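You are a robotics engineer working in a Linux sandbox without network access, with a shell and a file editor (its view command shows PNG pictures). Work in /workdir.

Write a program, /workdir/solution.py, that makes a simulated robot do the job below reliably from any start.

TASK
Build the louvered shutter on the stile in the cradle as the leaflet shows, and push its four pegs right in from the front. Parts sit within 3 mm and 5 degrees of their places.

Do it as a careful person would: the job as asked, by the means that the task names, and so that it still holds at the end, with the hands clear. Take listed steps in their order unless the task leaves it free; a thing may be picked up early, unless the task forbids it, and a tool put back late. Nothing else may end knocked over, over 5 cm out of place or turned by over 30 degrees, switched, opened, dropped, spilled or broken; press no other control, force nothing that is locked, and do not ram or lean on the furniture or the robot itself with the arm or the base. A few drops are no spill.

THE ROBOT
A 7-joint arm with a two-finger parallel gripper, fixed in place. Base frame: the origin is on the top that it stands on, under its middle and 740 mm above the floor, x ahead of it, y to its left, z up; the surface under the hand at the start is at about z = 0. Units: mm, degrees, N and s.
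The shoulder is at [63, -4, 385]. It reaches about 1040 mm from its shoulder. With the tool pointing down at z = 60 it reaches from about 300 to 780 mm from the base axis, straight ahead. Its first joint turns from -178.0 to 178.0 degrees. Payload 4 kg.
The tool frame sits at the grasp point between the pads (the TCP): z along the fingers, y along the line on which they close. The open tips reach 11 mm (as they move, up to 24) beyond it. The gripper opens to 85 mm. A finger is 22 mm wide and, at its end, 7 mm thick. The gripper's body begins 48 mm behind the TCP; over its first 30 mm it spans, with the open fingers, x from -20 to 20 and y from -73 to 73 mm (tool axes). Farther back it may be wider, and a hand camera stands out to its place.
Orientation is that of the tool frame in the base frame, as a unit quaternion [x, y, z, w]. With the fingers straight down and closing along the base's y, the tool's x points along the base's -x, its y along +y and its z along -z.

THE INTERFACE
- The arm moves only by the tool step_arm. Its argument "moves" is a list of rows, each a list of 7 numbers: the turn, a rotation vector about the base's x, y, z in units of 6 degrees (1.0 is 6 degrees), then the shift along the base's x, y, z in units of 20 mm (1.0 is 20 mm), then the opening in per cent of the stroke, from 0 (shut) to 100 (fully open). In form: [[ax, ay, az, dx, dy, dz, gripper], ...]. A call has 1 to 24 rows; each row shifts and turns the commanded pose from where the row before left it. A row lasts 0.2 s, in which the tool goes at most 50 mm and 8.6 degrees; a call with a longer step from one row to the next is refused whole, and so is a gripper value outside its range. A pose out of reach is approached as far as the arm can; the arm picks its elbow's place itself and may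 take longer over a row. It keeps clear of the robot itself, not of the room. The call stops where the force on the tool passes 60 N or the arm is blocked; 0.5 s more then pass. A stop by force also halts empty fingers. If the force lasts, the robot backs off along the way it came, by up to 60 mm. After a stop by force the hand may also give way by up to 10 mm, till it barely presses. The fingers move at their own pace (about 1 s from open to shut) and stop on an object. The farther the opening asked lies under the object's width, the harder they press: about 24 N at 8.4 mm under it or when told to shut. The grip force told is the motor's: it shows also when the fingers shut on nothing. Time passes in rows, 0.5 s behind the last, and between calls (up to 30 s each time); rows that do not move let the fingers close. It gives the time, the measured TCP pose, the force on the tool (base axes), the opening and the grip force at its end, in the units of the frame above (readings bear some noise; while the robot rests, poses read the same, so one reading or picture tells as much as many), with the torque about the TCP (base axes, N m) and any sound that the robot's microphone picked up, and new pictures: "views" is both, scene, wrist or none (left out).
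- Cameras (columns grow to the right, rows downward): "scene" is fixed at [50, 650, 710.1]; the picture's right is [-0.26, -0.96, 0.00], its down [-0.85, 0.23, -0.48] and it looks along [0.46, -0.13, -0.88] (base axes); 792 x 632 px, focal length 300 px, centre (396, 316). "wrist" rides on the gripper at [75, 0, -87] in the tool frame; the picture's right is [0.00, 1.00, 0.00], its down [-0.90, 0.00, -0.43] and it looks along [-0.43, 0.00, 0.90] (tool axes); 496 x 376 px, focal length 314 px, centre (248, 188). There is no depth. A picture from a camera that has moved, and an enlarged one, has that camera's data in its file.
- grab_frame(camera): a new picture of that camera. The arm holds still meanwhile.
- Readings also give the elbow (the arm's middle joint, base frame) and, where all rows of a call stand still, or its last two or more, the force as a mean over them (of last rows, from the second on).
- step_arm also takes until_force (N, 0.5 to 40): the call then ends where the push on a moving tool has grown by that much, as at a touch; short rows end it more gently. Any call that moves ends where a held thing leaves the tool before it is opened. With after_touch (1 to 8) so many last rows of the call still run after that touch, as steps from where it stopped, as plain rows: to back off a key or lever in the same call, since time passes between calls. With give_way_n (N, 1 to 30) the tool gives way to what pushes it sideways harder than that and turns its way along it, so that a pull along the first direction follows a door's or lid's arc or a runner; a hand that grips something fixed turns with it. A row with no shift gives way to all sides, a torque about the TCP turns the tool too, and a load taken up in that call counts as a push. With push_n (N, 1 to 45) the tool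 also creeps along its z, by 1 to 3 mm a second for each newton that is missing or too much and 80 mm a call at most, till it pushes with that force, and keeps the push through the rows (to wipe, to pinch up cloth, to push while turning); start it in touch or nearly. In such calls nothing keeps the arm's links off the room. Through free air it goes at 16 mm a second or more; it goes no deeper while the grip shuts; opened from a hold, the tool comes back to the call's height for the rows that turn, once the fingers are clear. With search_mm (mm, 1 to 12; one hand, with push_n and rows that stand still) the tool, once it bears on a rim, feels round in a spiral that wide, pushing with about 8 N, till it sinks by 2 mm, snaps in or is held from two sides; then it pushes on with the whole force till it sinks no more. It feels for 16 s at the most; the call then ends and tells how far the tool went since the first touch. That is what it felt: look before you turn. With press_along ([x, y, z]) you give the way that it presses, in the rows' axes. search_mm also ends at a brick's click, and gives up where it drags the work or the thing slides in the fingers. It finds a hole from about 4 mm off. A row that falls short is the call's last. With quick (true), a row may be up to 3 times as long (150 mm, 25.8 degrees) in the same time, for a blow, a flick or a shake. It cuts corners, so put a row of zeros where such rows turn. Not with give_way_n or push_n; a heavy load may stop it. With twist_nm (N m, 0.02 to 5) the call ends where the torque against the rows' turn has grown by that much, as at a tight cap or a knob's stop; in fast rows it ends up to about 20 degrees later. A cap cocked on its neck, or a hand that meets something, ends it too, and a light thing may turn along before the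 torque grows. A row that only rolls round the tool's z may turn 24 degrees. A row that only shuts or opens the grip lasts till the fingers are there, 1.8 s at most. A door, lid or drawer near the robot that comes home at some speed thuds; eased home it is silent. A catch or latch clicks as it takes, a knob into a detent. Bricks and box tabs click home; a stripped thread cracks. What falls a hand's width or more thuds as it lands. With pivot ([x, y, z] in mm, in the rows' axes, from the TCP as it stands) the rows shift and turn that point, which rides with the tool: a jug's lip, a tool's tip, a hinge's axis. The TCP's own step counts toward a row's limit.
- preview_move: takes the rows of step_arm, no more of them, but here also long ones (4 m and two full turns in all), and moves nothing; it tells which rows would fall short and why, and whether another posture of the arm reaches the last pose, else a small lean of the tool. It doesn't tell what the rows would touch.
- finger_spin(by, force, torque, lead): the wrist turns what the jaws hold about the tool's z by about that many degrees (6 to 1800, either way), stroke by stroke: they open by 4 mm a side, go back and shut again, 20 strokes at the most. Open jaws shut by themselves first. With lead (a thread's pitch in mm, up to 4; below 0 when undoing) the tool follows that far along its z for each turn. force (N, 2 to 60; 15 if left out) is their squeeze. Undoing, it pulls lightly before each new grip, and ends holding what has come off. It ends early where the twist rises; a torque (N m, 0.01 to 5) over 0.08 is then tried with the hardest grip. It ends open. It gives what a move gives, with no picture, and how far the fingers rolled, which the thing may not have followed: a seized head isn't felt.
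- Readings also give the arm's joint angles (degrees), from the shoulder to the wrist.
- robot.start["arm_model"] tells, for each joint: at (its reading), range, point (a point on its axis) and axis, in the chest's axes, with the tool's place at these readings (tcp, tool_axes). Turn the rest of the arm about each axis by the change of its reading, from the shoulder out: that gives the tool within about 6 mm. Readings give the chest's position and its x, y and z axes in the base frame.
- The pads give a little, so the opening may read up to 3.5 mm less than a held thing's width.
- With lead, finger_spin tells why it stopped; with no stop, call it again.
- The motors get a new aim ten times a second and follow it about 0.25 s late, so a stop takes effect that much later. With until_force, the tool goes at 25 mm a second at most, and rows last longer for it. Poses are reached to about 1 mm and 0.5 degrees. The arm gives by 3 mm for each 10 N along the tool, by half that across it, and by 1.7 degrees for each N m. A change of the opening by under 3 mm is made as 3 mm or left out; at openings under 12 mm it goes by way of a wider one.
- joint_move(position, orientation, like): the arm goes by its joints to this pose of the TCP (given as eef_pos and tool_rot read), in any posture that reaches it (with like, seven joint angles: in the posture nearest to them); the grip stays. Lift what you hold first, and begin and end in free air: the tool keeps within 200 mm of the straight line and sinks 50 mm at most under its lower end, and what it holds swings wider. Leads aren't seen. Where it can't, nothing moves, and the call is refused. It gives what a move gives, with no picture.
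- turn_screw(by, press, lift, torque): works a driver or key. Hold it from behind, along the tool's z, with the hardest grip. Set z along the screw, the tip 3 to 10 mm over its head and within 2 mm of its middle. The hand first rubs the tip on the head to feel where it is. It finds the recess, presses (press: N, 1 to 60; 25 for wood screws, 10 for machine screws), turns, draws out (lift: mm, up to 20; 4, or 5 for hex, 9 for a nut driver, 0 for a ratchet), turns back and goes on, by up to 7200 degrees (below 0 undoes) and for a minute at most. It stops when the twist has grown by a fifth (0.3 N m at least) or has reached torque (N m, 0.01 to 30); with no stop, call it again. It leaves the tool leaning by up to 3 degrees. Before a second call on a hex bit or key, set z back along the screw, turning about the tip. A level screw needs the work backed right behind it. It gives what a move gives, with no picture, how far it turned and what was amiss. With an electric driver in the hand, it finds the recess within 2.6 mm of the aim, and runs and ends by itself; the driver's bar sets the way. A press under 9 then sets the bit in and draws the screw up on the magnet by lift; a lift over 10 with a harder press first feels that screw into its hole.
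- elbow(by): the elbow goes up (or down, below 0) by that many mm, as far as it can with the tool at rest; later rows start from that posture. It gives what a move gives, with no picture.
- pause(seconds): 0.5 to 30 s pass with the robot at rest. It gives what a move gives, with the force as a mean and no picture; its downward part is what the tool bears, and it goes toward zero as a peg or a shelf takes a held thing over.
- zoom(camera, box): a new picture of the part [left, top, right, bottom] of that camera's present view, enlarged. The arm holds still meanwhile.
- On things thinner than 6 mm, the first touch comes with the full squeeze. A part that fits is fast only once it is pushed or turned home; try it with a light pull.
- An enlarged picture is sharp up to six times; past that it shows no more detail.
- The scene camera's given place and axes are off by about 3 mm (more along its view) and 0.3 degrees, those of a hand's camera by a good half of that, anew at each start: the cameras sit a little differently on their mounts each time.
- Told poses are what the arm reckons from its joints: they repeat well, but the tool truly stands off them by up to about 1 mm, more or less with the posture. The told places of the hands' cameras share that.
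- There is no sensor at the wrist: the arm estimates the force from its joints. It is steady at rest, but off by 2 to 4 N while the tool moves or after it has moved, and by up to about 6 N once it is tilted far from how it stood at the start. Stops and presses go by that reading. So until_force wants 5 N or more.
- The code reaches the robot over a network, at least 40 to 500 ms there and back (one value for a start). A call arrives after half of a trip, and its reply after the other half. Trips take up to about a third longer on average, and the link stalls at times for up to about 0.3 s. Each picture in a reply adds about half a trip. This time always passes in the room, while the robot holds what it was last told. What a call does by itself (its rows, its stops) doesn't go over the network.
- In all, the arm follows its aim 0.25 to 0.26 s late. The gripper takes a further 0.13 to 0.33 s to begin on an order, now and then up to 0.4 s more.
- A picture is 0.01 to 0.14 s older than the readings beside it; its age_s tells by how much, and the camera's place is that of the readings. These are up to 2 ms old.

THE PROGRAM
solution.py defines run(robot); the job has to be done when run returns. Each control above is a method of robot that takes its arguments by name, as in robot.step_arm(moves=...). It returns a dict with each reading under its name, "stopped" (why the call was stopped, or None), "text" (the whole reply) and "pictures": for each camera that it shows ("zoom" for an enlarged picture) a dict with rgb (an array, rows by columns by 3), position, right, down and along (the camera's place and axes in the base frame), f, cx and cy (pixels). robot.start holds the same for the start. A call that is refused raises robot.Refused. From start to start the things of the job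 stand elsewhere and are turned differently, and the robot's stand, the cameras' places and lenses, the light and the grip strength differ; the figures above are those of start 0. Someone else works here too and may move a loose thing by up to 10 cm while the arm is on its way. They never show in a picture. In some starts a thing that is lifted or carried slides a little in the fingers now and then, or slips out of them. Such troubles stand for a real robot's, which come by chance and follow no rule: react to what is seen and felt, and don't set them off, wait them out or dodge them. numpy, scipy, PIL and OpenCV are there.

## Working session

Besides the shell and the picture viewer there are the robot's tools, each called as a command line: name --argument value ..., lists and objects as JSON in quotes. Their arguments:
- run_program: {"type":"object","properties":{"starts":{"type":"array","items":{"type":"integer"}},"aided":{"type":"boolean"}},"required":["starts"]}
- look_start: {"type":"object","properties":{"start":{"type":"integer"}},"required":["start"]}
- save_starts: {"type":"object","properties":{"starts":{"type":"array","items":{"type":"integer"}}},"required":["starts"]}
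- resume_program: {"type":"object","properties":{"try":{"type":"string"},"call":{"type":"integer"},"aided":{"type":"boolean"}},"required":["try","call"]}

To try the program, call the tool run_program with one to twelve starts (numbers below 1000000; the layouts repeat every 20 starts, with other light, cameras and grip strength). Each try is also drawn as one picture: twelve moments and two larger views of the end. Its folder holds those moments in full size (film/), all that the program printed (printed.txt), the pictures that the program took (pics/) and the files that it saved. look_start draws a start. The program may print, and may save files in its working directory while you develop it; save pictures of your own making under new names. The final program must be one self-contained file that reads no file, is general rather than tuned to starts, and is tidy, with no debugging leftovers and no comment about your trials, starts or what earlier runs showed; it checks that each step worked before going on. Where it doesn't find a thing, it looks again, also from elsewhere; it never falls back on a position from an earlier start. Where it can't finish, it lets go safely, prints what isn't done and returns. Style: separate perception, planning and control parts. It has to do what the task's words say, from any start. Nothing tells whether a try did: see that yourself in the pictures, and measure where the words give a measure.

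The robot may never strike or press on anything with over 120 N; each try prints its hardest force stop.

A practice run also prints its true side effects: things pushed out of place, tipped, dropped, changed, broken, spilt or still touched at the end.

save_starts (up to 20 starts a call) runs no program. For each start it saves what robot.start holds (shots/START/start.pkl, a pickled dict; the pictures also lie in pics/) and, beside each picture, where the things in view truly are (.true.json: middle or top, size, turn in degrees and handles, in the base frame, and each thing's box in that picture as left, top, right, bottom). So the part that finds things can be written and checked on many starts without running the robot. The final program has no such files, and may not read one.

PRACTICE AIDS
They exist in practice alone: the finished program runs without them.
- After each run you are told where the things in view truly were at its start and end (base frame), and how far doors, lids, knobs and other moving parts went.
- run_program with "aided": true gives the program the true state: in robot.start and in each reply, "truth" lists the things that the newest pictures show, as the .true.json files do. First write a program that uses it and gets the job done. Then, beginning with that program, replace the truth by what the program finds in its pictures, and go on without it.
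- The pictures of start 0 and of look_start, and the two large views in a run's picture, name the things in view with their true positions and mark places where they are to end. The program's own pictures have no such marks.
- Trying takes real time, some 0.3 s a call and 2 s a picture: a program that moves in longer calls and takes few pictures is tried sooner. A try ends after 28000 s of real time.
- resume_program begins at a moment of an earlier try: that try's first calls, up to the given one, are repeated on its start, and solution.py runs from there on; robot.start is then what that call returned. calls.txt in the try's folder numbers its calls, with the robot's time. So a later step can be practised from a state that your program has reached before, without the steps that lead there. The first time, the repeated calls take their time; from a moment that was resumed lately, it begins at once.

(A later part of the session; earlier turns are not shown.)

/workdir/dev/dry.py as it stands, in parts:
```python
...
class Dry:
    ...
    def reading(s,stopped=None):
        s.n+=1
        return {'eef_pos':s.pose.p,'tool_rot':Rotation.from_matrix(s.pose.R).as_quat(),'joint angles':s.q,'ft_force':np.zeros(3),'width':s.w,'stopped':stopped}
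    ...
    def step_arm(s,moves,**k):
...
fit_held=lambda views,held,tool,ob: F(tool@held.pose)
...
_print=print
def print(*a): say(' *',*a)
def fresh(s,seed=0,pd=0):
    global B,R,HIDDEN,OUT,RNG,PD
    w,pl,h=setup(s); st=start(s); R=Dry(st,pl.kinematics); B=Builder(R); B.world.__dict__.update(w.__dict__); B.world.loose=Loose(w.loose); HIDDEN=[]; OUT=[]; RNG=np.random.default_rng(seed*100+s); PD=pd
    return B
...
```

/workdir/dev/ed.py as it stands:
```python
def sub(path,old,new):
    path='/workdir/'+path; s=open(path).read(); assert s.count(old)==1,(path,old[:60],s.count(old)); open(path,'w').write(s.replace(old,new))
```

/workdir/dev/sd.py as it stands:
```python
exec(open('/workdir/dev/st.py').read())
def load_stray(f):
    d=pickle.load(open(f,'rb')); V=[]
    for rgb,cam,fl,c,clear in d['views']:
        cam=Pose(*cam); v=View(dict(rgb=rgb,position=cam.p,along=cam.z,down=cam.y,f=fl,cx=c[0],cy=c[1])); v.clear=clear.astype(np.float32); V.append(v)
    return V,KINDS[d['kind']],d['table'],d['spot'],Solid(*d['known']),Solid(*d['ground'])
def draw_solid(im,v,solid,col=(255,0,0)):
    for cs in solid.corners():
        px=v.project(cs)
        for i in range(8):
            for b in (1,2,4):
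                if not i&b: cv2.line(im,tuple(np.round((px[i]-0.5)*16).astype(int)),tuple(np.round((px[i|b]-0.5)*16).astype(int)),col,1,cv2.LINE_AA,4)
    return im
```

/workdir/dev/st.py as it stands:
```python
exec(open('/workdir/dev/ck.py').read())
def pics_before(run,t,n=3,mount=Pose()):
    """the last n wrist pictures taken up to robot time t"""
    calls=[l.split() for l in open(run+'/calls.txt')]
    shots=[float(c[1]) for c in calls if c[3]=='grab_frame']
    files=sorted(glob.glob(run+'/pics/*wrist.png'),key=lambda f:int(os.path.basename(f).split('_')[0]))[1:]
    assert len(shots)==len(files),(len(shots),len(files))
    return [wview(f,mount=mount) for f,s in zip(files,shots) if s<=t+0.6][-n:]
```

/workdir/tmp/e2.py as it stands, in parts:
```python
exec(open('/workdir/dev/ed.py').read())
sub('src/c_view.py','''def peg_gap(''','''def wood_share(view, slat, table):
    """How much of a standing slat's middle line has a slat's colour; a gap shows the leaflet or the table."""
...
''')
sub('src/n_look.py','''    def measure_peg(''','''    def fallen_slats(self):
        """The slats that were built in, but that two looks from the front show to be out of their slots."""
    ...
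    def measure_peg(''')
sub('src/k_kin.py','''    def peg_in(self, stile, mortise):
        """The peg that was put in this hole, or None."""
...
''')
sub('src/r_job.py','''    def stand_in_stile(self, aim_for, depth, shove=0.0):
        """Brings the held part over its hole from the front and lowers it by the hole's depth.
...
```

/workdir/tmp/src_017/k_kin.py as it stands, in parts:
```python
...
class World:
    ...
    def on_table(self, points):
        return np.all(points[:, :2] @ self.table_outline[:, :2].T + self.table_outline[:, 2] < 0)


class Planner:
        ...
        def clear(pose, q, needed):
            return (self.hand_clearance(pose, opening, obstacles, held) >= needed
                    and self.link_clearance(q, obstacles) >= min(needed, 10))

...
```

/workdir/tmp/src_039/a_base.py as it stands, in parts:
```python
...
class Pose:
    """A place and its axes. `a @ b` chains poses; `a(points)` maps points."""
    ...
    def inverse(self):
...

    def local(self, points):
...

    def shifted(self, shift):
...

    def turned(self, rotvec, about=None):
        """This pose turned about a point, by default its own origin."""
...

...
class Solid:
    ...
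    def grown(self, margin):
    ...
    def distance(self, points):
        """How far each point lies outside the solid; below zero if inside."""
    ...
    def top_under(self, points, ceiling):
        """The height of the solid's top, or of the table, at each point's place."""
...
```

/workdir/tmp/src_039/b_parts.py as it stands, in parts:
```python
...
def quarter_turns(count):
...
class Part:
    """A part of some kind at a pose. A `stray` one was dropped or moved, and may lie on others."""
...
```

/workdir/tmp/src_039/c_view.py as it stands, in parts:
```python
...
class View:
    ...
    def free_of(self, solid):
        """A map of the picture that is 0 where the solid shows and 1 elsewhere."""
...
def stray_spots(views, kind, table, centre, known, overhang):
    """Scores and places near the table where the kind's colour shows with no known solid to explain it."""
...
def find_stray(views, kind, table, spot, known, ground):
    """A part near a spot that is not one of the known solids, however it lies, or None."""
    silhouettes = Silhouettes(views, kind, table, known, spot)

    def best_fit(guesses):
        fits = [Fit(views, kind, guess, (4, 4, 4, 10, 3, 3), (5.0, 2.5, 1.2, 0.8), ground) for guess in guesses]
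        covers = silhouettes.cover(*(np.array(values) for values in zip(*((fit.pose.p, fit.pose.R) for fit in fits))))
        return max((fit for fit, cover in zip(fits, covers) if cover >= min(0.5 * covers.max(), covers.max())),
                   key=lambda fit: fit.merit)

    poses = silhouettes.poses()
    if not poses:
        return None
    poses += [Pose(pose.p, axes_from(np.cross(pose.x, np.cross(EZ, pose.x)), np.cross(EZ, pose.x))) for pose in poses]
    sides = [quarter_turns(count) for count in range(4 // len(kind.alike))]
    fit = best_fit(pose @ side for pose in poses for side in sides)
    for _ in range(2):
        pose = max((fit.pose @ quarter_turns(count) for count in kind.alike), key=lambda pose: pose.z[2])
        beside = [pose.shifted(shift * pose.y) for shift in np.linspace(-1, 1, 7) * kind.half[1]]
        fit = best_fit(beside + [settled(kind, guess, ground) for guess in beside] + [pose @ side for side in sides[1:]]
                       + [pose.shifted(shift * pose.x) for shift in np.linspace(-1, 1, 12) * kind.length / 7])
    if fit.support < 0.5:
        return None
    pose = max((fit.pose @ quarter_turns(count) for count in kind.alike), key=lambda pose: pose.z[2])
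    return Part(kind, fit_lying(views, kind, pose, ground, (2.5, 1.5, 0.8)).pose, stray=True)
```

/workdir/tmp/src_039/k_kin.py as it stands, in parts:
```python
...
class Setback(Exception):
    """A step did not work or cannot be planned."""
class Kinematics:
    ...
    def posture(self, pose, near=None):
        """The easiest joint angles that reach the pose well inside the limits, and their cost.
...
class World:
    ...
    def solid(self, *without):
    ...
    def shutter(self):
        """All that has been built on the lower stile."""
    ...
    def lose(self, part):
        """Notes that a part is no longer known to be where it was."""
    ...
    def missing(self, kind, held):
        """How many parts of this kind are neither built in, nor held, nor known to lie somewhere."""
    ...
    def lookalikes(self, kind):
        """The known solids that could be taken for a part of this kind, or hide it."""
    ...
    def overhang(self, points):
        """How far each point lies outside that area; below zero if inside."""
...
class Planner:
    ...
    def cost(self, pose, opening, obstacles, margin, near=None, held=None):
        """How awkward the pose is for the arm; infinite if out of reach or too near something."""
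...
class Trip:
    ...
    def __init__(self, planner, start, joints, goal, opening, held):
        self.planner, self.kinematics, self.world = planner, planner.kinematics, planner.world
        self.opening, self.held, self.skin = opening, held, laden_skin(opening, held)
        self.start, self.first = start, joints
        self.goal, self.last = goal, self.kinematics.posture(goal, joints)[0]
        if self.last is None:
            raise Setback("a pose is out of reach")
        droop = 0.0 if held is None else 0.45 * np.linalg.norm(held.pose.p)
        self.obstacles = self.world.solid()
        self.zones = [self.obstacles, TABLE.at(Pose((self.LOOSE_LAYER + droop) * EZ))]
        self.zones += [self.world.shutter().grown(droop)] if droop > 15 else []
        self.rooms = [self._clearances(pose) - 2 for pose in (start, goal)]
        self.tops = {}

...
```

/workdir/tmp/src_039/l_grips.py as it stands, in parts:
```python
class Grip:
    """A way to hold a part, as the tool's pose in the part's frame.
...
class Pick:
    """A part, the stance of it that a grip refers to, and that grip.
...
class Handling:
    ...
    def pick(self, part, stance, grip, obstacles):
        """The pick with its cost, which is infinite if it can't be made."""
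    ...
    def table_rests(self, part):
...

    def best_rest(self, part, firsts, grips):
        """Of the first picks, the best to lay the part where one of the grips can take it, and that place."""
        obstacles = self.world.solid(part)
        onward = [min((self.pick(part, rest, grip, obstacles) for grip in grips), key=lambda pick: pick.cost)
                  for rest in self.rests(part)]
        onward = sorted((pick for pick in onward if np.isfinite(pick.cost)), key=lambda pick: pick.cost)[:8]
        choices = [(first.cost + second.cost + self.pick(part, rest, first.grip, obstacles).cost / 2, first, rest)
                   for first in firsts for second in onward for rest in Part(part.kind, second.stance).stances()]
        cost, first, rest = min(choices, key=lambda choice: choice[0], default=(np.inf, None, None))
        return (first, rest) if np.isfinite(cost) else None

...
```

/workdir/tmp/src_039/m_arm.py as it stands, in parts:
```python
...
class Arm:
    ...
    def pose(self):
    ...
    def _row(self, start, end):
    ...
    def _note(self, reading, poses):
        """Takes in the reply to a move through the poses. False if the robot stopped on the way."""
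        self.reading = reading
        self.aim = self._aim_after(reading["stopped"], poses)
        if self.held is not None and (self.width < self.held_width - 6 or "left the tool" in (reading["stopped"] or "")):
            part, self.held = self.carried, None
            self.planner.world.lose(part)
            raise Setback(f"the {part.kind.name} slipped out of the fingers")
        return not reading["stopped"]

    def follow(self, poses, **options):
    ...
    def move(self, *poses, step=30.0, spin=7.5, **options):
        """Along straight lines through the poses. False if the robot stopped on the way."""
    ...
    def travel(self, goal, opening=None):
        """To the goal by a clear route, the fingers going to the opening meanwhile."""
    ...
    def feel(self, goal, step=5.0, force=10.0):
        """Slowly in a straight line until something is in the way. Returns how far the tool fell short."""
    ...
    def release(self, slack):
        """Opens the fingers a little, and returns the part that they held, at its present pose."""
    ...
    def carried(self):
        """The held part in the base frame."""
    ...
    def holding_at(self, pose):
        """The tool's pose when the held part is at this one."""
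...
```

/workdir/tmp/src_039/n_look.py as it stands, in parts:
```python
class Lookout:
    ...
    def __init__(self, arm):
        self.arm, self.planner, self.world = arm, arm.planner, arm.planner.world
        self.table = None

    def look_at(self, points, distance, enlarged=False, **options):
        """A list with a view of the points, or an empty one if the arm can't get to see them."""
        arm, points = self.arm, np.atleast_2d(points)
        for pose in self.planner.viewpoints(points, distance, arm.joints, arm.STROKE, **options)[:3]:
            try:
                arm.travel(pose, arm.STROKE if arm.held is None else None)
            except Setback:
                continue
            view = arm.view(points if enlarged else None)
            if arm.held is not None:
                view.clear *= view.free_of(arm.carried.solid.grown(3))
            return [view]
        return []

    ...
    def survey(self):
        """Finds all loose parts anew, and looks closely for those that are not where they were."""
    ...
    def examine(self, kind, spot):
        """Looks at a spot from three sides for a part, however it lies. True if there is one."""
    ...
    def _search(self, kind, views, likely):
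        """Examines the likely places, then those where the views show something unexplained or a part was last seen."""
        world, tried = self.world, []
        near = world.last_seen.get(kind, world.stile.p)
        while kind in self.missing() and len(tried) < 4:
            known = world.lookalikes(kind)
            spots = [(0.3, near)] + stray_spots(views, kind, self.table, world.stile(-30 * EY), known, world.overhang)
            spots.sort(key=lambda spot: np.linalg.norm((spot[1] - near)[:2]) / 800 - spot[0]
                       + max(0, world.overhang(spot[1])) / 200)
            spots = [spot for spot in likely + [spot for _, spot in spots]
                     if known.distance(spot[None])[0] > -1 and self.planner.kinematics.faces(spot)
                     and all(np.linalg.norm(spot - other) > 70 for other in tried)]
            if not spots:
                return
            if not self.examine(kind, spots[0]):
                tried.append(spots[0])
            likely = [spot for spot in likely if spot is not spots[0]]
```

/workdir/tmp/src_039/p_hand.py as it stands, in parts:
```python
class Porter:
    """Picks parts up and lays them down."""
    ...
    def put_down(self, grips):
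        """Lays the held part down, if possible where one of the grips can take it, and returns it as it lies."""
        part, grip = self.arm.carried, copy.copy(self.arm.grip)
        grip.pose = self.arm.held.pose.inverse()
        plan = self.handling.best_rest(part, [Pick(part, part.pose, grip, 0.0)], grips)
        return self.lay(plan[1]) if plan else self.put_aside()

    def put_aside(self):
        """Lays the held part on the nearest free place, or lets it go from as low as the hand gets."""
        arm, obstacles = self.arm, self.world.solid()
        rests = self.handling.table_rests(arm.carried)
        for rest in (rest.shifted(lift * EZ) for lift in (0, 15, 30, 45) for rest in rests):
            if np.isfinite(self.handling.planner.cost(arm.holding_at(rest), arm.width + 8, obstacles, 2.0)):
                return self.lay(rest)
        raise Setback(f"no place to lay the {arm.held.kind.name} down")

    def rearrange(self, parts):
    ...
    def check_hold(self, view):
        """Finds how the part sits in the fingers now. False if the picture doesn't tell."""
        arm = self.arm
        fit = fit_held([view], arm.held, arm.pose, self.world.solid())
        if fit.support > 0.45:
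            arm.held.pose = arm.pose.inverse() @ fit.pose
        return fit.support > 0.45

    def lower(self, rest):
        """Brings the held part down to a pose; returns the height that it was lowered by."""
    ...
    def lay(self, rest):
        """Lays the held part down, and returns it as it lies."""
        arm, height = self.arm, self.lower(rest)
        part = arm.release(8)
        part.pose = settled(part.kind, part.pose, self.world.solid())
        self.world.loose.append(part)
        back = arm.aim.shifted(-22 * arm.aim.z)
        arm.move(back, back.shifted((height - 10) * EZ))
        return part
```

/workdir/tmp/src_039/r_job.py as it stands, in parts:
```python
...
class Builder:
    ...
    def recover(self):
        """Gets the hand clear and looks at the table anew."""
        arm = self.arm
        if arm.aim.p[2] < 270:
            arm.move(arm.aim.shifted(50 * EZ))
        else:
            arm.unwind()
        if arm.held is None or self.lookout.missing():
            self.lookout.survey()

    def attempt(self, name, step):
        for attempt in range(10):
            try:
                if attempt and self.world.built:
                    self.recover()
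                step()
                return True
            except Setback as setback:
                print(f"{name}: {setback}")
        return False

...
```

```bash
cd /workdir; grep -h "opening 0 -> 4[56]" runs/03*/log.txt | wc -l; python3 - <<'E'
import sys; sys.path.insert(0,'dev')
from ed import sub
sub('src/m_arm.py','''        if self.held is not None and (self.width < self.held_width - 6 or "left the tool" in (reading["stopped"] or "")):
            part, self.held = self.carried, None
            self.planner.world.lose(part)
            raise Setback(f"the {part.kind.name} slipped out of the fingers")
        return not reading["stopped"]
''','''        if self.held and (self.width < self.held_width - 6 or "left the tool" in (reading["stopped"] or "")):
            self._test_grip()
        return not reading["stopped"]

    def _test_grip(self):
        """Gives the fingers time to shut, which tells whether the part is gone, twisted, or held as before."""
        part, former = self.carried, self.held_width
        self.reading = self.robot.step_arm(moves=[self._row(self.aim, self.aim)] * 8)
        if self.width < 2.5:
            self.held = None
            self.planner.world.lose(part)
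            raise Setback(f"the {part.kind.name} slipped out of the fingers")
        if self.width < former - 6:
            self.held_width = self.width
            raise Setback(f"the {part.kind.name} has twisted in the fingers")
''')
sub('src/p_hand.py','''        """Lays the held part down, if possible where one of the grips can take it, and returns it as it lies."""
        part, grip = self.arm.carried, copy.copy(self.arm.grip)
        grip.pose = self.arm.held.pose.inverse()
        plan = self.handling.best_rest(part, [Pick(part, part.pose, grip, 0.0)], grips)
        return self.lay(plan[1]) if plan else self.put_aside()

    def put_aside(self):
        """Lays the held part on the nearest free place, or lets it go from as low as the hand gets."""
        arm, obstacles = self.arm, self.world.solid()
        rests = self.handling.table_rests(arm.carried)
        for rest in (rest.shifted(lift * EZ) for lift in (0, 15, 30, 45) for rest in rests):
            if np.isfinite(self.handling.planner.cost(arm.holding_at(rest), arm.width + 8, obstacles, 2.0)):
                return self.lay(rest)
        raise Setback(f"no place to lay the {arm.held.kind.name} down")
''','''        """Lays the held part where one of the grips can take it and returns it; else puts it aside and looks for it."""
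        arm = self.arm
        if self.check_hold(arm.view()):
            part, grip = arm.carried, copy.copy(arm.grip)
            grip.pose = arm.held.pose.inverse()
            plan = self.handling.best_rest(part, [Pick(part, part.pose, grip, 0.0)], grips)
            if plan:
                return self.lay(plan[1])
        self.put_aside()
        self.lookout.survey()
        return None

    def put_aside(self):
        """Lets the held part go over the nearest free place, from as low as the hand gets.

        The hand comes down from high enough for a part that droops, which the table then turns back.
        """
        arm = self.arm
        height = 30 + 0.8 * np.linalg.norm(arm.held.pose(arm.held.kind.skin), axis=1).max()
        tool = self.handling.lowest_release(arm.carried, arm.grip, height)
        arm.travel(tool.shifted(height * EZ))
        arm.feel(tool)
        self.world.lose(arm.release(8))
        self.back_off(50)
''')
sub('src/p_hand.py','''        arm = self.arm
        fit = fit_held([view], arm.held, arm.pose, self.world.solid())
        if fit.support > 0.45:
            arm.held.pose = arm.pose.inverse() @ fit.pose
        return fit.support > 0.45
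''','''        arm = self.arm
        fit = fit_held([view], arm.held, arm.pose, self.world.solid())
        if fit.support < 0.45 or arm.width < arm.grip.width - 6:
            return False
        arm.held.pose = arm.pose.inverse() @ fit.pose
        return True
''')
sub('src/p_hand.py','''        back = arm.aim.shifted(-22 * arm.aim.z)
        arm.move(back, back.shifted((height - 10) * EZ))
        return part
''','''        self.back_off(height - 10)
        return part

    def back_off(self, rise):
        """Draws the open fingers off a part, and lifts them."""
        back = self.arm.aim.shifted(-22 * self.arm.aim.z)
        self.arm.move(back, back.shifted(rise * EZ))
''')
sub('src/l_grips.py','''    def best_rest(self, part, firsts, grips):''','''    def lowest_release(self, part, grip, height):
        """The lowest tool pose, with a height free above it, that holds a part level over a free place."""
        obstacles = self.world.solid()
        rests = [on_table(part.kind, rest @ quarter_turns(-grip.side)) for rest in self.table_rests(part)]
        for limit, lift, rest in itertools.product((4, np.inf), (0, 15, 30, 45), rests):
            tool = rest.shifted(lift * EZ) @ grip.closed
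            if all(self.planner.cost(tool.shifted(up * EZ), grip.width + 8, obstacles, 2.0) < limit
                   for up in (0, height)):
                return tool
        raise Setback(f"no place to lay the {part.kind.name} down")

    def best_rest(self, part, firsts, grips):''')
sub('src/k_kin.py','''[self.world.shutter().grown(droop)] if droop > 15''','''[self.world.shutter().grown(2 * droop)] if droop > 15''')
sub('src/n_look.py','''                arm.travel(pose, arm.STROKE if arm.held is None else None)
            except Setback:
                continue
            view = arm.view(points if enlarged else None)
            if arm.held is not None:
                view.clear *= view.free_of(arm.carried.solid.grown(3))
            return [view]
''','''                arm.travel(pose, None if arm.held else arm.STROKE)
            except Setback:
                continue
            return [arm.view(points if enlarged else None)]
''')
sub('src/r_job.py','''        if arm.held is None or self.lookout.missing():
            self.lookout.survey()
''','''        if arm.held and self.lookout.missing():
            self.porter.put_aside()
        if arm.held is None:
            self.lookout.survey()
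''')
E
grep -n "arm.held\b" src/n_look.py; cat dev/dry.py
```

```text
47
17:                arm.travel(pose, None if arm.held else arm.STROKE)
123:        return [kind for kind in (UPPER_STILE, RAIL, SLAT, PEG) if self.world.missing(kind, self.arm.held) > 0]
131:            world.loose += find_parts(views, kind, world.missing(kind, self.arm.held), self.table,
"""dry run: planning only, perfect perception, random drops.  usage: dry.py pdrop seed layouts..."""
__name__='x'; exec(open('/workdir/dev/feas.py').read())
import types,traceback
class Refused(Exception): pass
class Dry:
    Refused=Refused
    def __init__(s,st,kin):
        s.start=st; s.kin=kin; s.pose=Pose(st['eef_pos'],Rotation.from_quat(st['tool_rot']).as_matrix()); s.q=np.array(st['joint angles']); s.w=85.; s.stop=0; s.drop=None; s.events=[]; s.n=0
    def reading(s,stopped=None):
        s.n+=1
        return {'eef_pos':s.pose.p,'tool_rot':Rotation.from_matrix(s.pose.R).as_quat(),'joint angles':s.q,'ft_force':np.zeros(3),'width':s.w,'stopped':stopped}
    def tick(s,dt):
        if s.drop is None or B.arm.held is None: return False
        s.drop-=dt
        if s.drop>0: return False
        s.drop=None; s.stop=0; s.w=0; land(B.arm.held.kind,s.pose@B.arm.held.pose); return True
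    def step_arm(s,moves,**k):
        for m in moves:
            p=s.pose.turned(np.array(m[:3])*6).shifted(np.array(m[3:6])*20); q=s.kin.nearest(p,s.q)
            if q is None: say('  ! unreachable row',p.p.round(),s.q.round()); return s.reading('fell short')
            if np.abs(q-s.q)[3:].max()>40: say('  ! jump',s.q.round(),q.round())
            s.pose,s.q=p,q; s.w=max(m[6]*0.85,s.stop)
            if m[6]>0: s.stop=0
            if s.tick(0.2): return s.reading('left the tool')
        s.tick(0.0); s.drop=s.drop and max(s.drop-0.7,0.01)
        return s.reading()
    def joint_move(s,position,like,orientation):
        like=np.array(like); sw=s.kin.sweep(s.q,like)
        for p,q in sw:
            s.pose,s.q=p,q
            if s.tick(2.8/len(sw)): return s.reading('left the tool')
        s.pose=Pose(position,Rotation.from_quat(orientation).as_matrix()); return s.reading()
def say(*a): OUT.append(' '.join(map(str,a)))
def land(kind,pose,side=None,spread=25):
    w=B.world; ground=w.solid()
    for i in range(200):
        upright=abs(pose.x[2])>0.7 or kind is PEG
        yaw=RNG.uniform(0,360) if upright else bearing(pose.x)+RNG.normal()*20
        p=Pose(pose.p*[1,1,0]+RNG.normal(size=3)*[1,1,0]*(spread+25*(upright and kind is not PEG)+i/4),turn(yaw*EZ))
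        k=(RNG.choice([0,0,0,1]) if kind is RAIL else RNG.choice([0,0,0,0,1,2,3]) if kind is UPPER_STILE else 0) if side is None else side
        r=settled(kind,p,ground) if k==0 else on_table(kind,p@quarter_turns(-k))
        if r.z[2]<0.85 and k==0: continue
        if (ground+STAND).distance(r(kind.skin)).min()<(-3 if k==0 else -0.1) or w.overhang(r.p[None])[0]>25 or r.p[2]>60: continue
        break
    part=Part(kind,r,True); HIDDEN.append(part); say('  drop',kind.name,'side',part.side,'at',w.stile.local(r.p).round(),'x',(w.stile.R.T@r.x).round(2),'z%.2f'%r.z[2],'r%.0f'%np.hypot(*r.p[:2]))
class F:
    def __init__(s,p): s.pose=p; s.support=s.end_support=1; s.count=100
fit_lying=lambda views,kind,guess,*a: F(guess)
fit_held=lambda views,held,tool,ob: F(tool@held.pose)
fit_placed=lambda views,part,ob: F(part.pose)
is_in_place=lambda *a: True
def wood_share(view,slat,table):
    e=B.world.stile.local(view.camera.p)-B.world.stile.local(slat.pose.p); a=bearing(e)
    if not -128<a<-38: say('  ! slat view',round(a))
    return 1
peg_gap=lambda views,*a: 0 if views else say('  ! no peg view') or 0
Arm.view=lambda s,points=None: types.SimpleNamespace(camera=s.pose@s.camera,clear=1,free_of=lambda x:1)
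def _survey(s):
    s.overview(s.OVERVIEW)
    for part in list(HIDDEN): _examine(s,part.kind,part.pose.p)
def _examine(s,kind,spot):
    views=[]; points=spot*[1,1,0]+[[x,y,25] for x in (-30,30) for y in (-30,30)]
    for _ in range(3): views+=s.look_at(points,240+0.6*kind.length,unlike=[v.camera.p for v in views])
    if len(views)<3: say('  ! views',len(views))
    part=next(p for p in HIDDEN if p.kind is kind); HIDDEN.remove(part); part.stray=True; s.world.loose.append(part); return True
Lookout.survey=_survey; Lookout.examine=_examine
Loose=list
_lose=World.lose
def lose(s,p):
    if p in s.loose: HIDDEN.append(p)
    _lose(s,p)
World.lose=lose
_take=Porter.take
def take(s,pick):
    R.stop=0; s.arm.set_opening0=s.arm.set_opening
    def so(o):
        if o==0: R.stop=pick.grip.width; HIDDEN.remove(pick.part); R.drop=RNG.uniform(0.1,7) if RNG.random()<PD else None
        return Arm.set_opening(s.arm,o)
    s.arm.set_opening=so
    if pick.cost>3.5 or pick.part.stray: say('  take',pick.part.kind.name,gd(pick.grip),'c%.1f'%pick.cost)
    try: return _take(s,pick)
    finally: del s.arm.set_opening
Porter.take=take
_turn=Porter.turn_over
def turn_over(s,part):
    r=_turn(s,part)
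    if r and part not in s.world.loose:
        rest=part.pose; k=part.side
        tilt=angle_between((rest@quarter_turns(k)).z,EZ)
        k=0 if k in part.kind.alike or part.kind is RAIL else k
        if part.kind is not UPPER_STILE or abs(rest.z[2])>0.3: k=0 if rest.z[2]>0 or part.kind is not UPPER_STILE else (1 if (rest@quarter_turns(1)).z[2]>0 else 3)
        part.pose=on_table(part.kind,Pose(rest.p,turn(bearing(rest.x)*EZ))@quarter_turns(-k)); say('  turned to',part.side); HIDDEN.append(part)
    return r
Porter.turn_over=turn_over
_drag=Porter.drag
def drag(s,part):
    a=part.pose.p.copy(); t=time.time(); r=_drag(s,part); say('  drag',r,part.kind.name,(s.world.stile.R.T@(part.pose.p-a)).round(),'%.0fs'%(time.time()-t))
    if r and abs(part.pose.z[2])>0.85 and part.side==0: part.pose=settled(part.kind,part.pose,s.world.solid(part))
    return r
Porter.drag=drag
_fs=Lookout.fallen_slats
def fs(s):
    n=R.n; r=_fs(s)
    if R.n==n: say('  ! no slat view')
    return r
Lookout.fallen_slats=fs
_pinch=Builder.pinch_peg
def pinch(s,*a): _pinch(s,*a); return 0
Builder.pinch_peg=pinch
_poke=Builder.poke_peg
def poke(s,*a): _poke(s,*a); return 0
Builder.poke_peg=poke
_print=print
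def print(*a): say(' *',*a)
def fresh(s,seed=0,pd=0):
    global B,R,HIDDEN,OUT,RNG,PD
    w,pl,h=setup(s); st=start(s); R=Dry(st,pl.kinematics); B=Builder(R); B.world.__dict__.update(w.__dict__); B.world.loose=Loose(w.loose); HIDDEN=[]; OUT=[]; RNG=np.random.default_rng(seed*100+s); PD=pd
    return B
def job(s,seed,pd):
    fresh(s,seed,pd); t=time.time(); ok=True
    for name,step in B.steps()[1:]:
        n=len(OUT)
        try: ok=B.attempt(name,step)
        except Exception: say(traceback.format_exc()); ok=False
        if len(OUT)>n: OUT.insert(n,' = '+name)
        if not ok: break
    return ok,name,time.time()-t
if sys.argv[0].endswith('dry.py'):
  for s in map(int,sys.argv[3:]):
    ok,name,t=job(s,int(sys.argv[2]),float(sys.argv[1])); _print('LAYOUT',s,'OK' if ok else 'FAILED '+name,'%.0fs'%t,R.n,flush=True)
    last=None
    for l in OUT:
        if l!=last: _print(l)
        last=l
```

```bash
cd /workdir; cat runs/0{27,30,31,35,36,39}_*/log.txt | grep PRINT | sed 's/.*PRINT //; s/ [0-9]*:/:/' | grep -v "^calls" | sort | uniq -c | sort -rn; ls -d runs/0{27,30,31,35,36,39}_* | wc -l; cat > dev/t41.py <<'E'
exec(open('/workdir/dev/sd.py').read())
files=sorted(f for f in glob.glob('/workdir/runs/0*/stray*.pkl') if f.split('/')[3][:3]>="035")
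for f in files[int(sys.argv[1])::2]:
    try: V,kind,table,spot,known,ground=load_stray(f)
    except Exception as e: continue
    r=find_stray(V,kind,table,spot,known,ground)
    if not r: continue
    pts=r.pose(kind.skin); d=ground.distance(pts)
    fall=next((h for h in range(0,200,2) if ground.distance(pts[d>0]-h*EZ).min()<0),200)
    fit=Fit(V,r.kind,r.pose,(.01,.01,.01,.01,.01,.01),(0.8,),ground)
    low=pts[pts[:,2].argmin()]
    print(f[14:-4],kind.name[:5],r.pose.p.round().astype(int),'pen %.1f inside %.2f low %.0f under %.0f'%(d.min(),(d<-1).mean(),low[2],low[2]-ground.top_under(low[None],max(1,low[2]+2))[0]),'%.2f %.2f %d'%(fit.support,fit.end_support,fit.count),flush=True)
E
export OMP_NUM_THREADS=1; timeout 550 python3 dev/t41.py 0 > tmp/a.txt & timeout 550 python3 dev/t41.py 1 > tmp/b.txt; wait; sort tmp/a.txt tmp/b.txt | awk '{for(i=1;i<=NF;i++){if($i=="pen")p=$(i+1); if($i=="under")u=$(i+1)}; if(p<-2||p>2||u>12||$(NF-2)<0.75) print}'; cat tmp/a.txt tmp/b.txt | wc -l
```

```text
     41 slat: the slat slipped out of the fingers
     40 slat: the slat slipped out of the fingers (injected)
     20 peg: the peg slipped out of the fingers (injected)
     18 upper stile: the upper stile slipped out of the fingers (injected)
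     18 rail: the rail slipped out of the fingers (injected)
     17 slat: no slat is to be seen
     12 peg: no peg is to be seen
     10 upper stile: the upper stile slipped out of the fingers
      8 upper stile: the fingers missed the upper stile
      8 peg: the peg slipped out of the fingers
      7 slat: no place to lay the slat down
      7 slat: a pose is out of reach
      7 peg: no clear route
      6 slat: no way to take the slat
      6 peg: no way to take the peg
      4 slat: the slat is not where it was
      4 slat: the fingers missed the slat
      4 rail: the rail slipped out of the fingers
      3 rail: the rail is not where it was
      3 peg: the peg is not where it was
      3 peg: the peg is not in its hole
      3 peg: the fingers missed the peg
      3 FAILED at upper stile
      3 FAILED at peg 4
      2 upper stile: the upper stile does not go on
      2 slat: the upper stile is not where it was
      2 slat: the slat has shifted in the fingers
      2 FAILED at slat 10
      1 upper stile: the upper stile is not where it was
      1 slat: the slat does not go in
      1 slat: something is in the way of the fingers at the slat
      1 peg: the peg is not where it was left
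      1 peg: the peg has shifted in the fingers
      1 peg: the arm fell short of its goal
      1 letting go: the upper stile is not where it was
      1 letting go: no place to lay the slat down
      1 checking the pegs: the peg is not in its hole
      1 FAILED at slat 8
      1 FAILED at slat 6
      1 FAILED at slat 1
48
035_start38/stray464 slat [ 166 -370   40] pen 0.8 inside 0.00 low 37 under 37 0.86 0.96 304
035_start38/stray583 slat [ 303 -288   11] pen -4.0 inside 0.10 low 7 under 7 0.54 0.25 165
035_start38/stray589 slat [ 216 -355   30] pen -2.8 inside 0.01 low -1 under -1 0.93 1.00 310
035_start39/stray128 rail [ 130 -272   15] pen -2.2 inside 0.00 low -1 under -1 0.86 0.83 600
035_start39/stray405 slat [297 -93 117] pen -2.3 inside 0.03 low 45 under 28 0.96 0.93 337
035_start39/stray443 slat [297 -93 117] pen -2.3 inside 0.03 low 46 under 28 0.94 0.88 329
035_start39/stray545 slat [ 156 -386   39] pen -0.0 inside 0.00 low 36 under 36 0.87 0.90 312
035_start41/stray829 peg [517   9   9] pen -1.3 inside 0.04 low 0 under 0 0.71 0.80 185
035_start48/stray196 slat [ 292 -256   17] pen -2.8 inside 0.09 low 10 under 0 0.83 0.83 283
035_start48/stray466 slat [ 184 -391   41] pen -0.6 inside 0.00 low 35 under 23 0.91 0.76 318
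035_start48/stray50 rail [ 503 -298   21] pen -7.8 inside 0.05 low -8 under -8 0.85 0.73 586
035_start48/stray56 slat [ 447 -251   21] pen -2.4 inside 0.17 low 2 under 2 0.89 0.98 187
035_start50/stray1063 peg [405  50   6] pen -2.1 inside 0.17 low -2 under -2 0.92 0.84 196
035_start50/stray186 peg [227 586   8] pen 0.0 inside 0.00 low 0 under 0 0.73 0.65 166
035_start50/stray442 slat [446  31  20] pen -1.0 inside 0.01 low 17 under 17 0.88 0.94 297
035_start50/stray716 upper [405  16  25] pen -2.4 inside 0.02 low 9 under 9 0.88 0.89 1075
035_start50/stray751 upper [ 343 -200   16] pen -2.5 inside 0.27 low -3 under -3 0.93 0.90 565
036_start55/stray464 slat [ 335 -198   34] pen -2.4 inside 0.01 low -2 under -2 0.83 0.75 293
036_start56/stray332 slat [527 428  13] pen -1.0 inside 0.01 low 0 under 0 0.73 0.79 257
036_start56/stray392 slat [452 382  16] pen -2.1 inside 0.01 low 10 under 10 0.82 0.77 290
036_start60/stray416 slat [ 364 -159   39] pen 0.0 inside 0.00 low 36 under 36 0.83 0.98 295
039_start63/stray326 upper [ 214 -421   18] pen 0.0 inside 0.00 low 0 under 0 0.60 0.21 255
039_start66/stray382 slat [ 456 -136   19] pen -0.2 inside 0.00 low 7 under 7 0.74 0.53 259
039_start67/stray593 peg [135  42  16] pen -8.4 inside 0.37 low 4 under -13 0.83 0.94 50
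039_start67/stray635 peg [154  77  85] pen -2.5 inside 0.11 low 75 under 21 0.78 1.00 21
039_start67/stray677 peg [134  33  46] pen -2.6 inside 0.02 low 35 under 17 1.00 1.00 84
039_start67/stray763 peg [99 39 28] pen -4.7 inside 0.06 low -5 under -5 0.64 0.49 111
039_start67/stray825 peg [105  37  49] pen 15.8 inside 0.00 low 16 under 16 0.66 0.51 114
039_start67/stray867 peg [154  25 186] pen -10.5 inside 0.31 low 178 under 148 0.96 0.93 52
156
```

```bash
cd /workdir; cat tmp/a.txt tmp/b.txt | awk '{print $NF,$0}' | sort -n | head -16 | cut -c1-140; for r in 035_start39 035_start48 030_start31 031_start38; do grep -h -B3 -A3 "fingers missed the upper\|slat.*upper stile is not" runs/$r/log.txt | cut -c1-170 | head -24; done
```

```text
21 039_start67/stray635 peg [154  77  85] pen -2.5 inside 0.11 low 75 under 21 0.78 1.00 21
50 039_start67/stray593 peg [135  42  16] pen -8.4 inside 0.37 low 4 under -13 0.83 0.94 50
52 039_start67/stray867 peg [154  25 186] pen -10.5 inside 0.31 low 178 under 148 0.96 0.93 52
84 039_start67/stray677 peg [134  33  46] pen -2.6 inside 0.02 low 35 under 17 1.00 1.00 84
111 039_start67/stray763 peg [99 39 28] pen -4.7 inside 0.06 low -5 under -5 0.64 0.49 111
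114 039_start67/stray825 peg [105  37  49] pen 15.8 inside 0.00 low 16 under 16 0.66 0.51 114
119 035_start39/stray249 peg [705 355   8] pen 0.0 inside 0.00 low 0 under 0 0.88 0.97 119
123 035_start44/stray798 peg [338 434  27] pen -2.0 inside 0.22 low 16 under -1 0.83 0.95 123
132 035_start39/stray433 slat [253 -73  81] pen 0.3 inside 0.00 low 8 under 8 0.75 0.24 132
165 035_start38/stray583 slat [ 303 -288   11] pen -4.0 inside 0.10 low 7 under 7 0.54 0.25 165
166 035_start50/stray186 peg [227 586   8] pen 0.0 inside 0.00 low 0 under 0 0.73 0.65 166
184 036_start56/stray709 peg [234 702   9] pen 0.2 inside 0.00 low 0 under 0 0.90 0.90 184
185 035_start41/stray829 peg [517   9   9] pen -1.3 inside 0.04 low 0 under 0 0.71 0.80 185
185 036_start56/stray777 peg [234 702   9] pen 0.5 inside 0.00 low 1 under 1 0.90 0.91 185
186 036_start56/stray686 peg [234 702   8] pen -0.0 inside 0.00 low -0 under -0 0.91 0.91 186
187 035_start48/stray56 slat [ 447 -251   21] pen -2.4 inside 0.17 low 2 under 2 0.89 0.98 187
[204 483] opening 0 -> 32.0 grip 27.2
[209 489] fit held slat [ 1.22 -0.74  0.19] rv [ 0.08 -0.2   0.45] sup 1.00 end 1.00 n 53
[209 489] fit built upper stile [ 1.29  1.75 -0.45] rv [ 0.   0.  -0.1] sup 0.39 end 0.78 n 16
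[209 489] PRINT slat 2: the upper stile is not where it was
[211 490] REFUSED joint_move it found no way there; nothing moved
[215 495] REFUSED joint_move it found no way there; nothing moved
[217 497] REFUSED joint_move it found no way there; nothing moved
```

```bash
cd /workdir; python3 - <<'E'
import sys; sys.path.insert(0,'dev')
from ed import sub
sub('src/c_view.py','''    if fit.support < 0.5:
        return None
    pose = max((fit.pose @''','''    if fit.support < 0.5 or fit.count < 60:
        return None
    pose = max((fit.pose @''')
sub('src/n_look.py','''        self.table = None

''','''        self.table = None
        self.searched = []

''')
sub('src/n_look.py','''        """Examines the likely places, then those where the views show something unexplained or a part was last seen."""
        world, tried = self.world, []
        near = world.last_seen.get(kind, world.stile.p)
        while kind in self.missing() and len(tried) < 4:
            known = world.lookalikes(kind)
            spots = [(0.3, near)] + stray_spots(views, kind, self.table, world.stile(-30 * EY), known, world.overhang)
            spots.sort(key=lambda spot: np.linalg.norm((spot[1] - near)[:2]) / 800 - spot[0]
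                       + max(0, world.overhang(spot[1])) / 200)
            spots = [spot for spot in likely + [spot for _, spot in spots]
''','''        """Examines the likely places, then those where the views show something unexplained or a part was last seen.

        Places that were `searched` before come later.
        """
        world, tried = self.world, []
        near = world.last_seen.get(kind, world.stile.p)

        def doubt(score, spot):
            visits = sum(np.linalg.norm((spot - other)[:2]) < 70 for other in self.searched)
            return np.linalg.norm((spot - near)[:2]) / 800 + max(0, world.overhang(spot)) / 200 + 0.3 * visits - score

        while kind in self.missing() and len(tried) < 4:
            known = world.lookalikes(kind)
            spots = [(0.3, near)] + stray_spots(views, kind, self.table, world.stile(-30 * EY), known, world.overhang)
            spots = [spot for spot in likely + [spot for _, spot in sorted(spots, key=lambda spot: doubt(*spot))]
''')
sub('src/n_look.py','''            if not self.examine(kind, spots[0]):
''','''            self.searched.append(spots[0])
            if not self.examine(kind, spots[0]):
''')
sub('src/r_job.py','''    def attempt(self, name, step):
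''','''    def attempt(self, name, step):
        """Tries a step, again after each setback. False if it doesn't work in the end."""
        self.lookout.searched.clear()
''')
E
cat > dev/droop.py <<'E'
# practice only: grip slats from the stage with a wrong lean, as if they had drooped
_take3=Porter.take
DR=list(DROOPS)
def take(s,pick):
    if pick.grip in SLAT_GRIPS and DR:
        a=DR.pop(0)
        if a:
            g=copy.copy(pick.grip); true=pick.grip
            along={0:-53}.get(SLAT_GRIPS.index(true),-69)
            g=Grip(SLAT,along,65-a,-6.6,slack=12)
            p2=s.handling.pick(pick.part,pick.stance,g,s.world.solid(pick.part))
            log('DROOP',a,p2.cost)
            if np.isfinite(p2.cost):
                ok=_take3(s,p2)
                if ok: s.arm.grip=true; s.arm.held.pose=s.arm.held.pose.turned(-a*EY,8*EZ) if False else true.closed.inverse()
                if ok: s.arm.move(s.arm.aim.shifted(30*EZ))
                return ok
    return _take3(s,pick)
Porter.take=take
E
cat > dev/t42.py <<'E'
__name__='x'; import sys; sys.argv[0]='t42'; exec(open('/workdir/dev/dry.py').read())
for s in map(int,sys.argv[1:]):
    B=fresh(s); w=B.world; h=B.handling; out=[]
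    for kind,grips in ((SLAT,SLAT_GRIPS[:2]+CARRYING_GRIPS[SLAT][:1]+AWKWARD_GRIPS[SLAT][45:46]),(RAIL,RAIL_GRIPS[:1]+TURNING_GRIPS[RAIL][:1]),(PEG,PEG_GRIPS[:1]+CARRYING_GRIPS[PEG][40:41]),(UPPER_STILE,STILE_GRIPS[:1]+TURNING_GRIPS[UPPER_STILE][5:6])):
        for g in grips:
            if kind is PEG: w.loose=[p for p in w.loose if p.kind is PEG]
            held=Part(kind,g.closed.inverse()); H=30+0.8*np.linalg.norm(held.pose(kind.skin),axis=1).max(); t=time.time()
            try:
                tool=h.lowest_release(Part(kind,w.stile@Pose([-100,-90,150])),g,H); r=tool@held.pose
                out.append('%s %s h%.0f c%.1f %.0fs'%(kind.name[:4],w.stile.local(r.p)[:2].round().astype(int),r(kind.skin)[:,2].min(),h.kinematics.posture(tool)[1],time.time()-t))
            except Setback as e: out.append(kind.name[:4]+' NONE')
    _print(s,'; '.join(out),flush=True)
E
export OMP_NUM_THREADS=1; cat dev/feas.py | head -30; (python3 dev/t42.py 0 1 2 3 4 5 6 7 8 9 > tmp/a.txt 2>&1 & python3 dev/t42.py 10 11 12 13 14 15 16 17 18 19 > tmp/b.txt 2>&1; wait); cat tmp/a.txt tmp/b.txt
```

```text
exec(open('/workdir/dev/env.py').read())
def setup(s):
    st,lf,P=layout(s); w=World(); w.stile=st; w.loose=P; w.built=[Part(LOWER_STILE,st)]
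    w.fixtures['cradle']=CRADLE.at(st); w.fixtures['leaflet']=LEAFLET.at(lf); w.mark_table()
    pl=Planner(Kinematics(start(s)),w); return w,pl,Handling(pl)
def gd(g): return 'p%s z%s'%(np.round(g.pose.p).astype(int),np.round(g.pose.z,1))
def do(w,h,kind,grips,seats,lead,label):
    t0=time.time()
    G=h.usable(grips,seats,lead) if lead is not None else grips
    if not G: print('  ',label,'NO USABLE GRIP'); return
    P=h.picks(w.all_of(kind),G) if kind is not SLAT else []
    msg=''
    if not P or P[0].cost>4:
        try:
            first,rest=h.transfer(w.all_of(kind),G)
        except Setback as e: print('  ',label,'FAIL',e); return
        msg='via %s c%.1f rest %s'%(gd(first.grip),first.cost,pp(rest,w.stile))
        first.part.pose=rest; P=h.picks([first.part],G)
    p=P[0]; w.loose.remove(p.part)
    cs=[h.seat_cost(p.grip.pose,p.grip.opening,x,lead if lead is not None else EZ*30) for x in seats]
    w.built.append(Part(kind,seats[int(np.argmin(cs))]))
    if kind is not SLAT or p.cost>2.5 or first.cost>2.5 or min(cs)>2.5: print('  ',label,gd(p.grip),'c%.1f'%p.cost,'seat',np.round(cs,1),msg,'t%.1f'%(time.time()-t0))
if __name__=='__main__':
  for s in map(int,sys.argv[1:]):
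    w,pl,h=setup(s); st=w.stile; print(s,pp(st))
    for m in (0,1): do(w,h,RAIL,RAIL_GRIPS,rail_seats(st,m),EZ*45,'rail%d'%m)
    for i in range(10): do(w,h,SLAT,[h.slat_grip(i)],[slat_seat(st,i)],None,'slat%d'%i)
    do(w,h,UPPER_STILE,STILE_GRIPS,stile_seats(st),EZ*45,'stile')
    for up in (0,1):
        for m in (0,1): do(w,h,PEG,PEG_GRIPS,[peg_seat(stile_seats(st)[0] if up else st,m,up).shifted(-st.y*10)],-st.y*35,'peg%d%d'%(up,m))
0 slat [438 -33] h45 c0.9 0s; slat [438 -33] h45 c0.9 0s; slat [251  71] h15 c0.3 0s; slat [251  71] h15 c2.0 0s; rail NONE; rail NONE; peg [-26 -70] h0 c1.4 0s; peg [-45 -82] h0 c1.8 0s; uppe [ -19 -270] h0 c0.2 0s; uppe [ -19 -270] h0 c0.2 0s
1 slat [111 131] h15 c1.6 0s; slat [111 131] h15 c1.8 0s; slat [-377 -117] h15 c1.7 0s; slat [-377 -117] h15 c0.1 0s; rail [-377 -117] h15 c1.3 0s; rail [-377 -117] h0 c1.2 0s; peg [ -54 -149] h0 c0.6 0s; peg [-132 -147] h0 c1.8 0s; uppe [-195 -248] h0 c0.7 0s; uppe [-195 -248] h-0 c0.6 0s
2 slat NONE; slat NONE; slat [20 80] h15 c1.7 0s; slat [ 31 100] h15 c0.1 0s; rail [ 31 100] h-0 c1.4 0s; rail [20 80] h0 c1.2 0s; peg [-159 -152] h0 c0.6 0s; peg [-102  -68] h0 c1.4 0s; uppe [-249  -75] h0 c1.6 0s; uppe [-249  -75] h0 c1.5 0s
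3 slat [186 117] h15 c1.2 0s; slat NONE; slat [ 3 84] h15 c1.7 0s; slat [ 3 84] h15 c0.1 0s; rail [ 15 104] h-0 c1.4 0s; rail [ 3 84] h0 c1.2 0s; peg [-121 -152] h0 c0.4 0s; peg [-90 -74] h0 c1.2 0s; uppe [ -45 -251] h0 c0.2 0s; uppe [ -45 -251] h0 c0.2 0s
4 slat [360  29] h15 c1.5 0s; slat [388  18] h15 c1.5 0s; slat [20 80] h15 c1.7 0s; slat [ 31 100] h15 c0.1 0s; rail [304  49] h0 c0.7 0s; rail [20 80] h0 c1.2 0s; peg [ -63 -150] h0 c1.1 0s; peg [-125  -79] h0 c1.8 0s; uppe [-249  -75] h0 c1.6 0s; uppe [-249  -75] h0 c1.5 0s
5 slat [363  17] h30 c1.5 0s; slat NONE; slat [103  87] h15 c1.7 0s; slat [103  87] h15 c0.0 0s; rail [334  25] h-0 c1.9 0s; rail [111 133] h0 c1.2 0s; peg [-153 -151] h0 c1.2 0s; peg [ -53 -148] h-0 c1.4 0s; uppe [-131 -269] h0 c0.5 0s; uppe [-131 -269] h0 c0.4 0s
6 slat [371 -27] h45 c1.9 0s; slat [371 -27] h45 c1.9 0s; slat [53 84] h15 c1.7 0s; slat [53 84] h15 c0.1 0s; rail [91 88] h-0 c1.3 0s; rail [53 84] h0 c1.2 0s; peg [-40 -74] h0 c0.3 0s; peg [-124  -75] h0 c1.5 0s; uppe [ -32 -266] h0 c0.2 0s; uppe [ -32 -266] h0 c0.2 0s
7 slat NONE; slat NONE; slat NONE; slat NONE; rail NONE; rail NONE; peg [  -7 -156] h0 c1.8 0s; peg [  -7 -156] h0 c1.7 0s; uppe [ -15 -233] h0 c0.9 0s; uppe [ -15 -233] h0 c0.8 0s
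8 slat NONE; slat NONE; slat [53 82] h15 c1.7 0s; slat [ 66 101] h15 c0.1 0s; rail [ 66 101] h-0 c1.4 0s; rail [53 82] h0 c1.2 0s; peg [ -71 -154] h0 c0.4 0s; peg [-100  -69] h0 c1.5 0s; uppe [-224 -149] h0 c0.7 0s; uppe [-224 -149] h0 c0.6 0s
9 slat NONE; slat NONE; slat [20 79] h15 c1.7 0s; slat [31 99] h15 c0.1 0s; rail [ 50 141] h-0 c1.4 0s; rail [20 79] h0 c1.2 0s; peg [ -62 -151] h0 c0.2 0s; peg [-125  -80] h0 c1.8 0s; uppe [  -9 -259] h0 c0.2 0s; uppe [  -9 -259] h-0 c0.2 0s
10 slat [373  23] h30 c0.9 0s; slat [373  23] h30 c0.9 0s; slat [49 92] h15 c1.7 0s; slat [49 92] h15 c0.1 0s; rail [49 92] h-0 c1.4 0s; rail [49 92] h0 c1.2 0s; peg [-39 -79] h0 c0.6 0s; peg [-96 -81] h0 c1.8 0s; uppe [-248 -155] h0 c1.3 0s; uppe [ -51 -159] h0 c0.6 0s
11 slat [318  90] h45 c1.9 0s; slat [318  90] h45 c1.9 0s; slat [-361  -58] h15 c1.7 0s; slat [-361  -58] h15 c0.1 0s; rail [-394  -78] h-0 c1.3 0s; rail [-361  -58] h0 c1.2 0s; peg [-158 -152] h0 c0.6 0s; peg [-101  -68] h0 c1.4 0s; uppe [-248  -74] h0 c1.6 0s; uppe [-248  -74] h0 c1.5 0s
12 slat [226 130] h30 c1.5 0s; slat [-44 164] h15 c1.8 0s; slat [-81  80] h15 c1.7 0s; slat [-5 96] h15 c2.0 0s; rail [-43  86] h-0 c1.3 0s; rail [-81  80] h0 c1.2 0s; peg [-16 -79] h0 c0.2 0s; peg [-103  -76] h0 c0.8 0s; uppe [ -77 -239] h0 c0.2 0s; uppe [ -77 -239] h0 c0.2 0s
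13 slat [315  -2] h30 c0.9 0s; slat [315  -2] h30 c0.9 0s; slat [20 80] h15 c1.7 0s; slat [ 32 100] h15 c0.1 0s; rail [ 32 100] h-0 c1.4 0s; rail [20 80] h0 c1.2 0s; peg [-159 -152] h0 c0.2 0s; peg [-102  -68] h0 c1.4 0s; uppe [-249  -74] h0 c1.6 0s; uppe [-249  -74] h0 c1.5 0s
14 slat [301  27] h30 c1.3 0s; slat [301  27] h45 c1.5 0s; slat [37 93] h15 c1.7 0s; slat [37 93] h15 c0.1 0s; rail [37 93] h-0 c1.4 0s; rail [37 93] h0 c1.2 0s; peg [ -76 -152] h0 c1.2 0s; peg [-81 -86] h0 c1.5 0s; uppe [ -21 -259] h0 c0.2 0s; uppe [ -21 -259] h0 c0.2 0s
15 slat [ 68 133] h15 c1.6 0s; slat [ 68 133] h15 c1.8 0s; slat [62 87] h15 c1.7 0s; slat [ 68 133] h15 c1.0 0s; rail [ 69 156] h-0 c1.2 0s; rail [ 68 133] h0 c1.6 0s; peg [-138 -150] h0 c0.9 0s; peg [-117 -141] h-0 c1.8 0s; uppe [ -81 -156] h0 c1.2 0s; uppe [ -81 -156] h0 c1.1 0s
16 slat NONE; slat NONE; slat [344 -15] h15 c0.1 0s; slat [344 -15] h45 c0.9 0s; rail NONE; rail NONE; peg [-41 -69] h0 c1.3 0s; peg [-124  -80] h0 c1.8 0s; uppe [-247  -76] h0 c1.6 0s; uppe [-247  -76] h0 c1.5 0s
17 slat NONE; slat NONE; slat [137  94] h15 c1.7 0s; slat [127  73] h15 c0.1 0s; rail [137  94] h-0 c1.4 0s; rail [137  94] h0 c1.2 0s; peg [ -66 -154] h-0 c0.3 0s; peg [-38 -81] h0 c1.8 0s; uppe [-108 -254] h0 c0.2 0s; uppe [-108 -254] h0 c0.2 0s
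18 slat [297 -37] h30 c1.0 0s; slat [297 -37] h30 c1.0 0s; slat [53 82] h15 c1.7 0s; slat [ 65 102] h15 c0.1 0s; rail [ 65 102] h-0 c1.4 0s; rail [53 82] h0 c1.2 0s; peg [ -71 -154] h0 c0.4 0s; peg [-100  -69] h0 c1.5 0s; uppe [-225 -149] h0 c0.7 0s; uppe [-225 -149] h0 c0.6 0s
19 slat [101 137] h15 c1.7 0s; slat [101 137] h15 c1.8 0s; slat [86 94] h15 c1.7 0s; slat [86 94] h15 c0.1 0s; rail [ 94 115] h15 c2.3 0s; rail [86 94] h0 c1.2 0s; peg [-117 -154] h0 c0.9 0s; peg [-89 -81] h0 c1.8 0s; uppe [-160 -254] h0 c0.2 0s; uppe [-160 -254] h0 c0.2 0s
```

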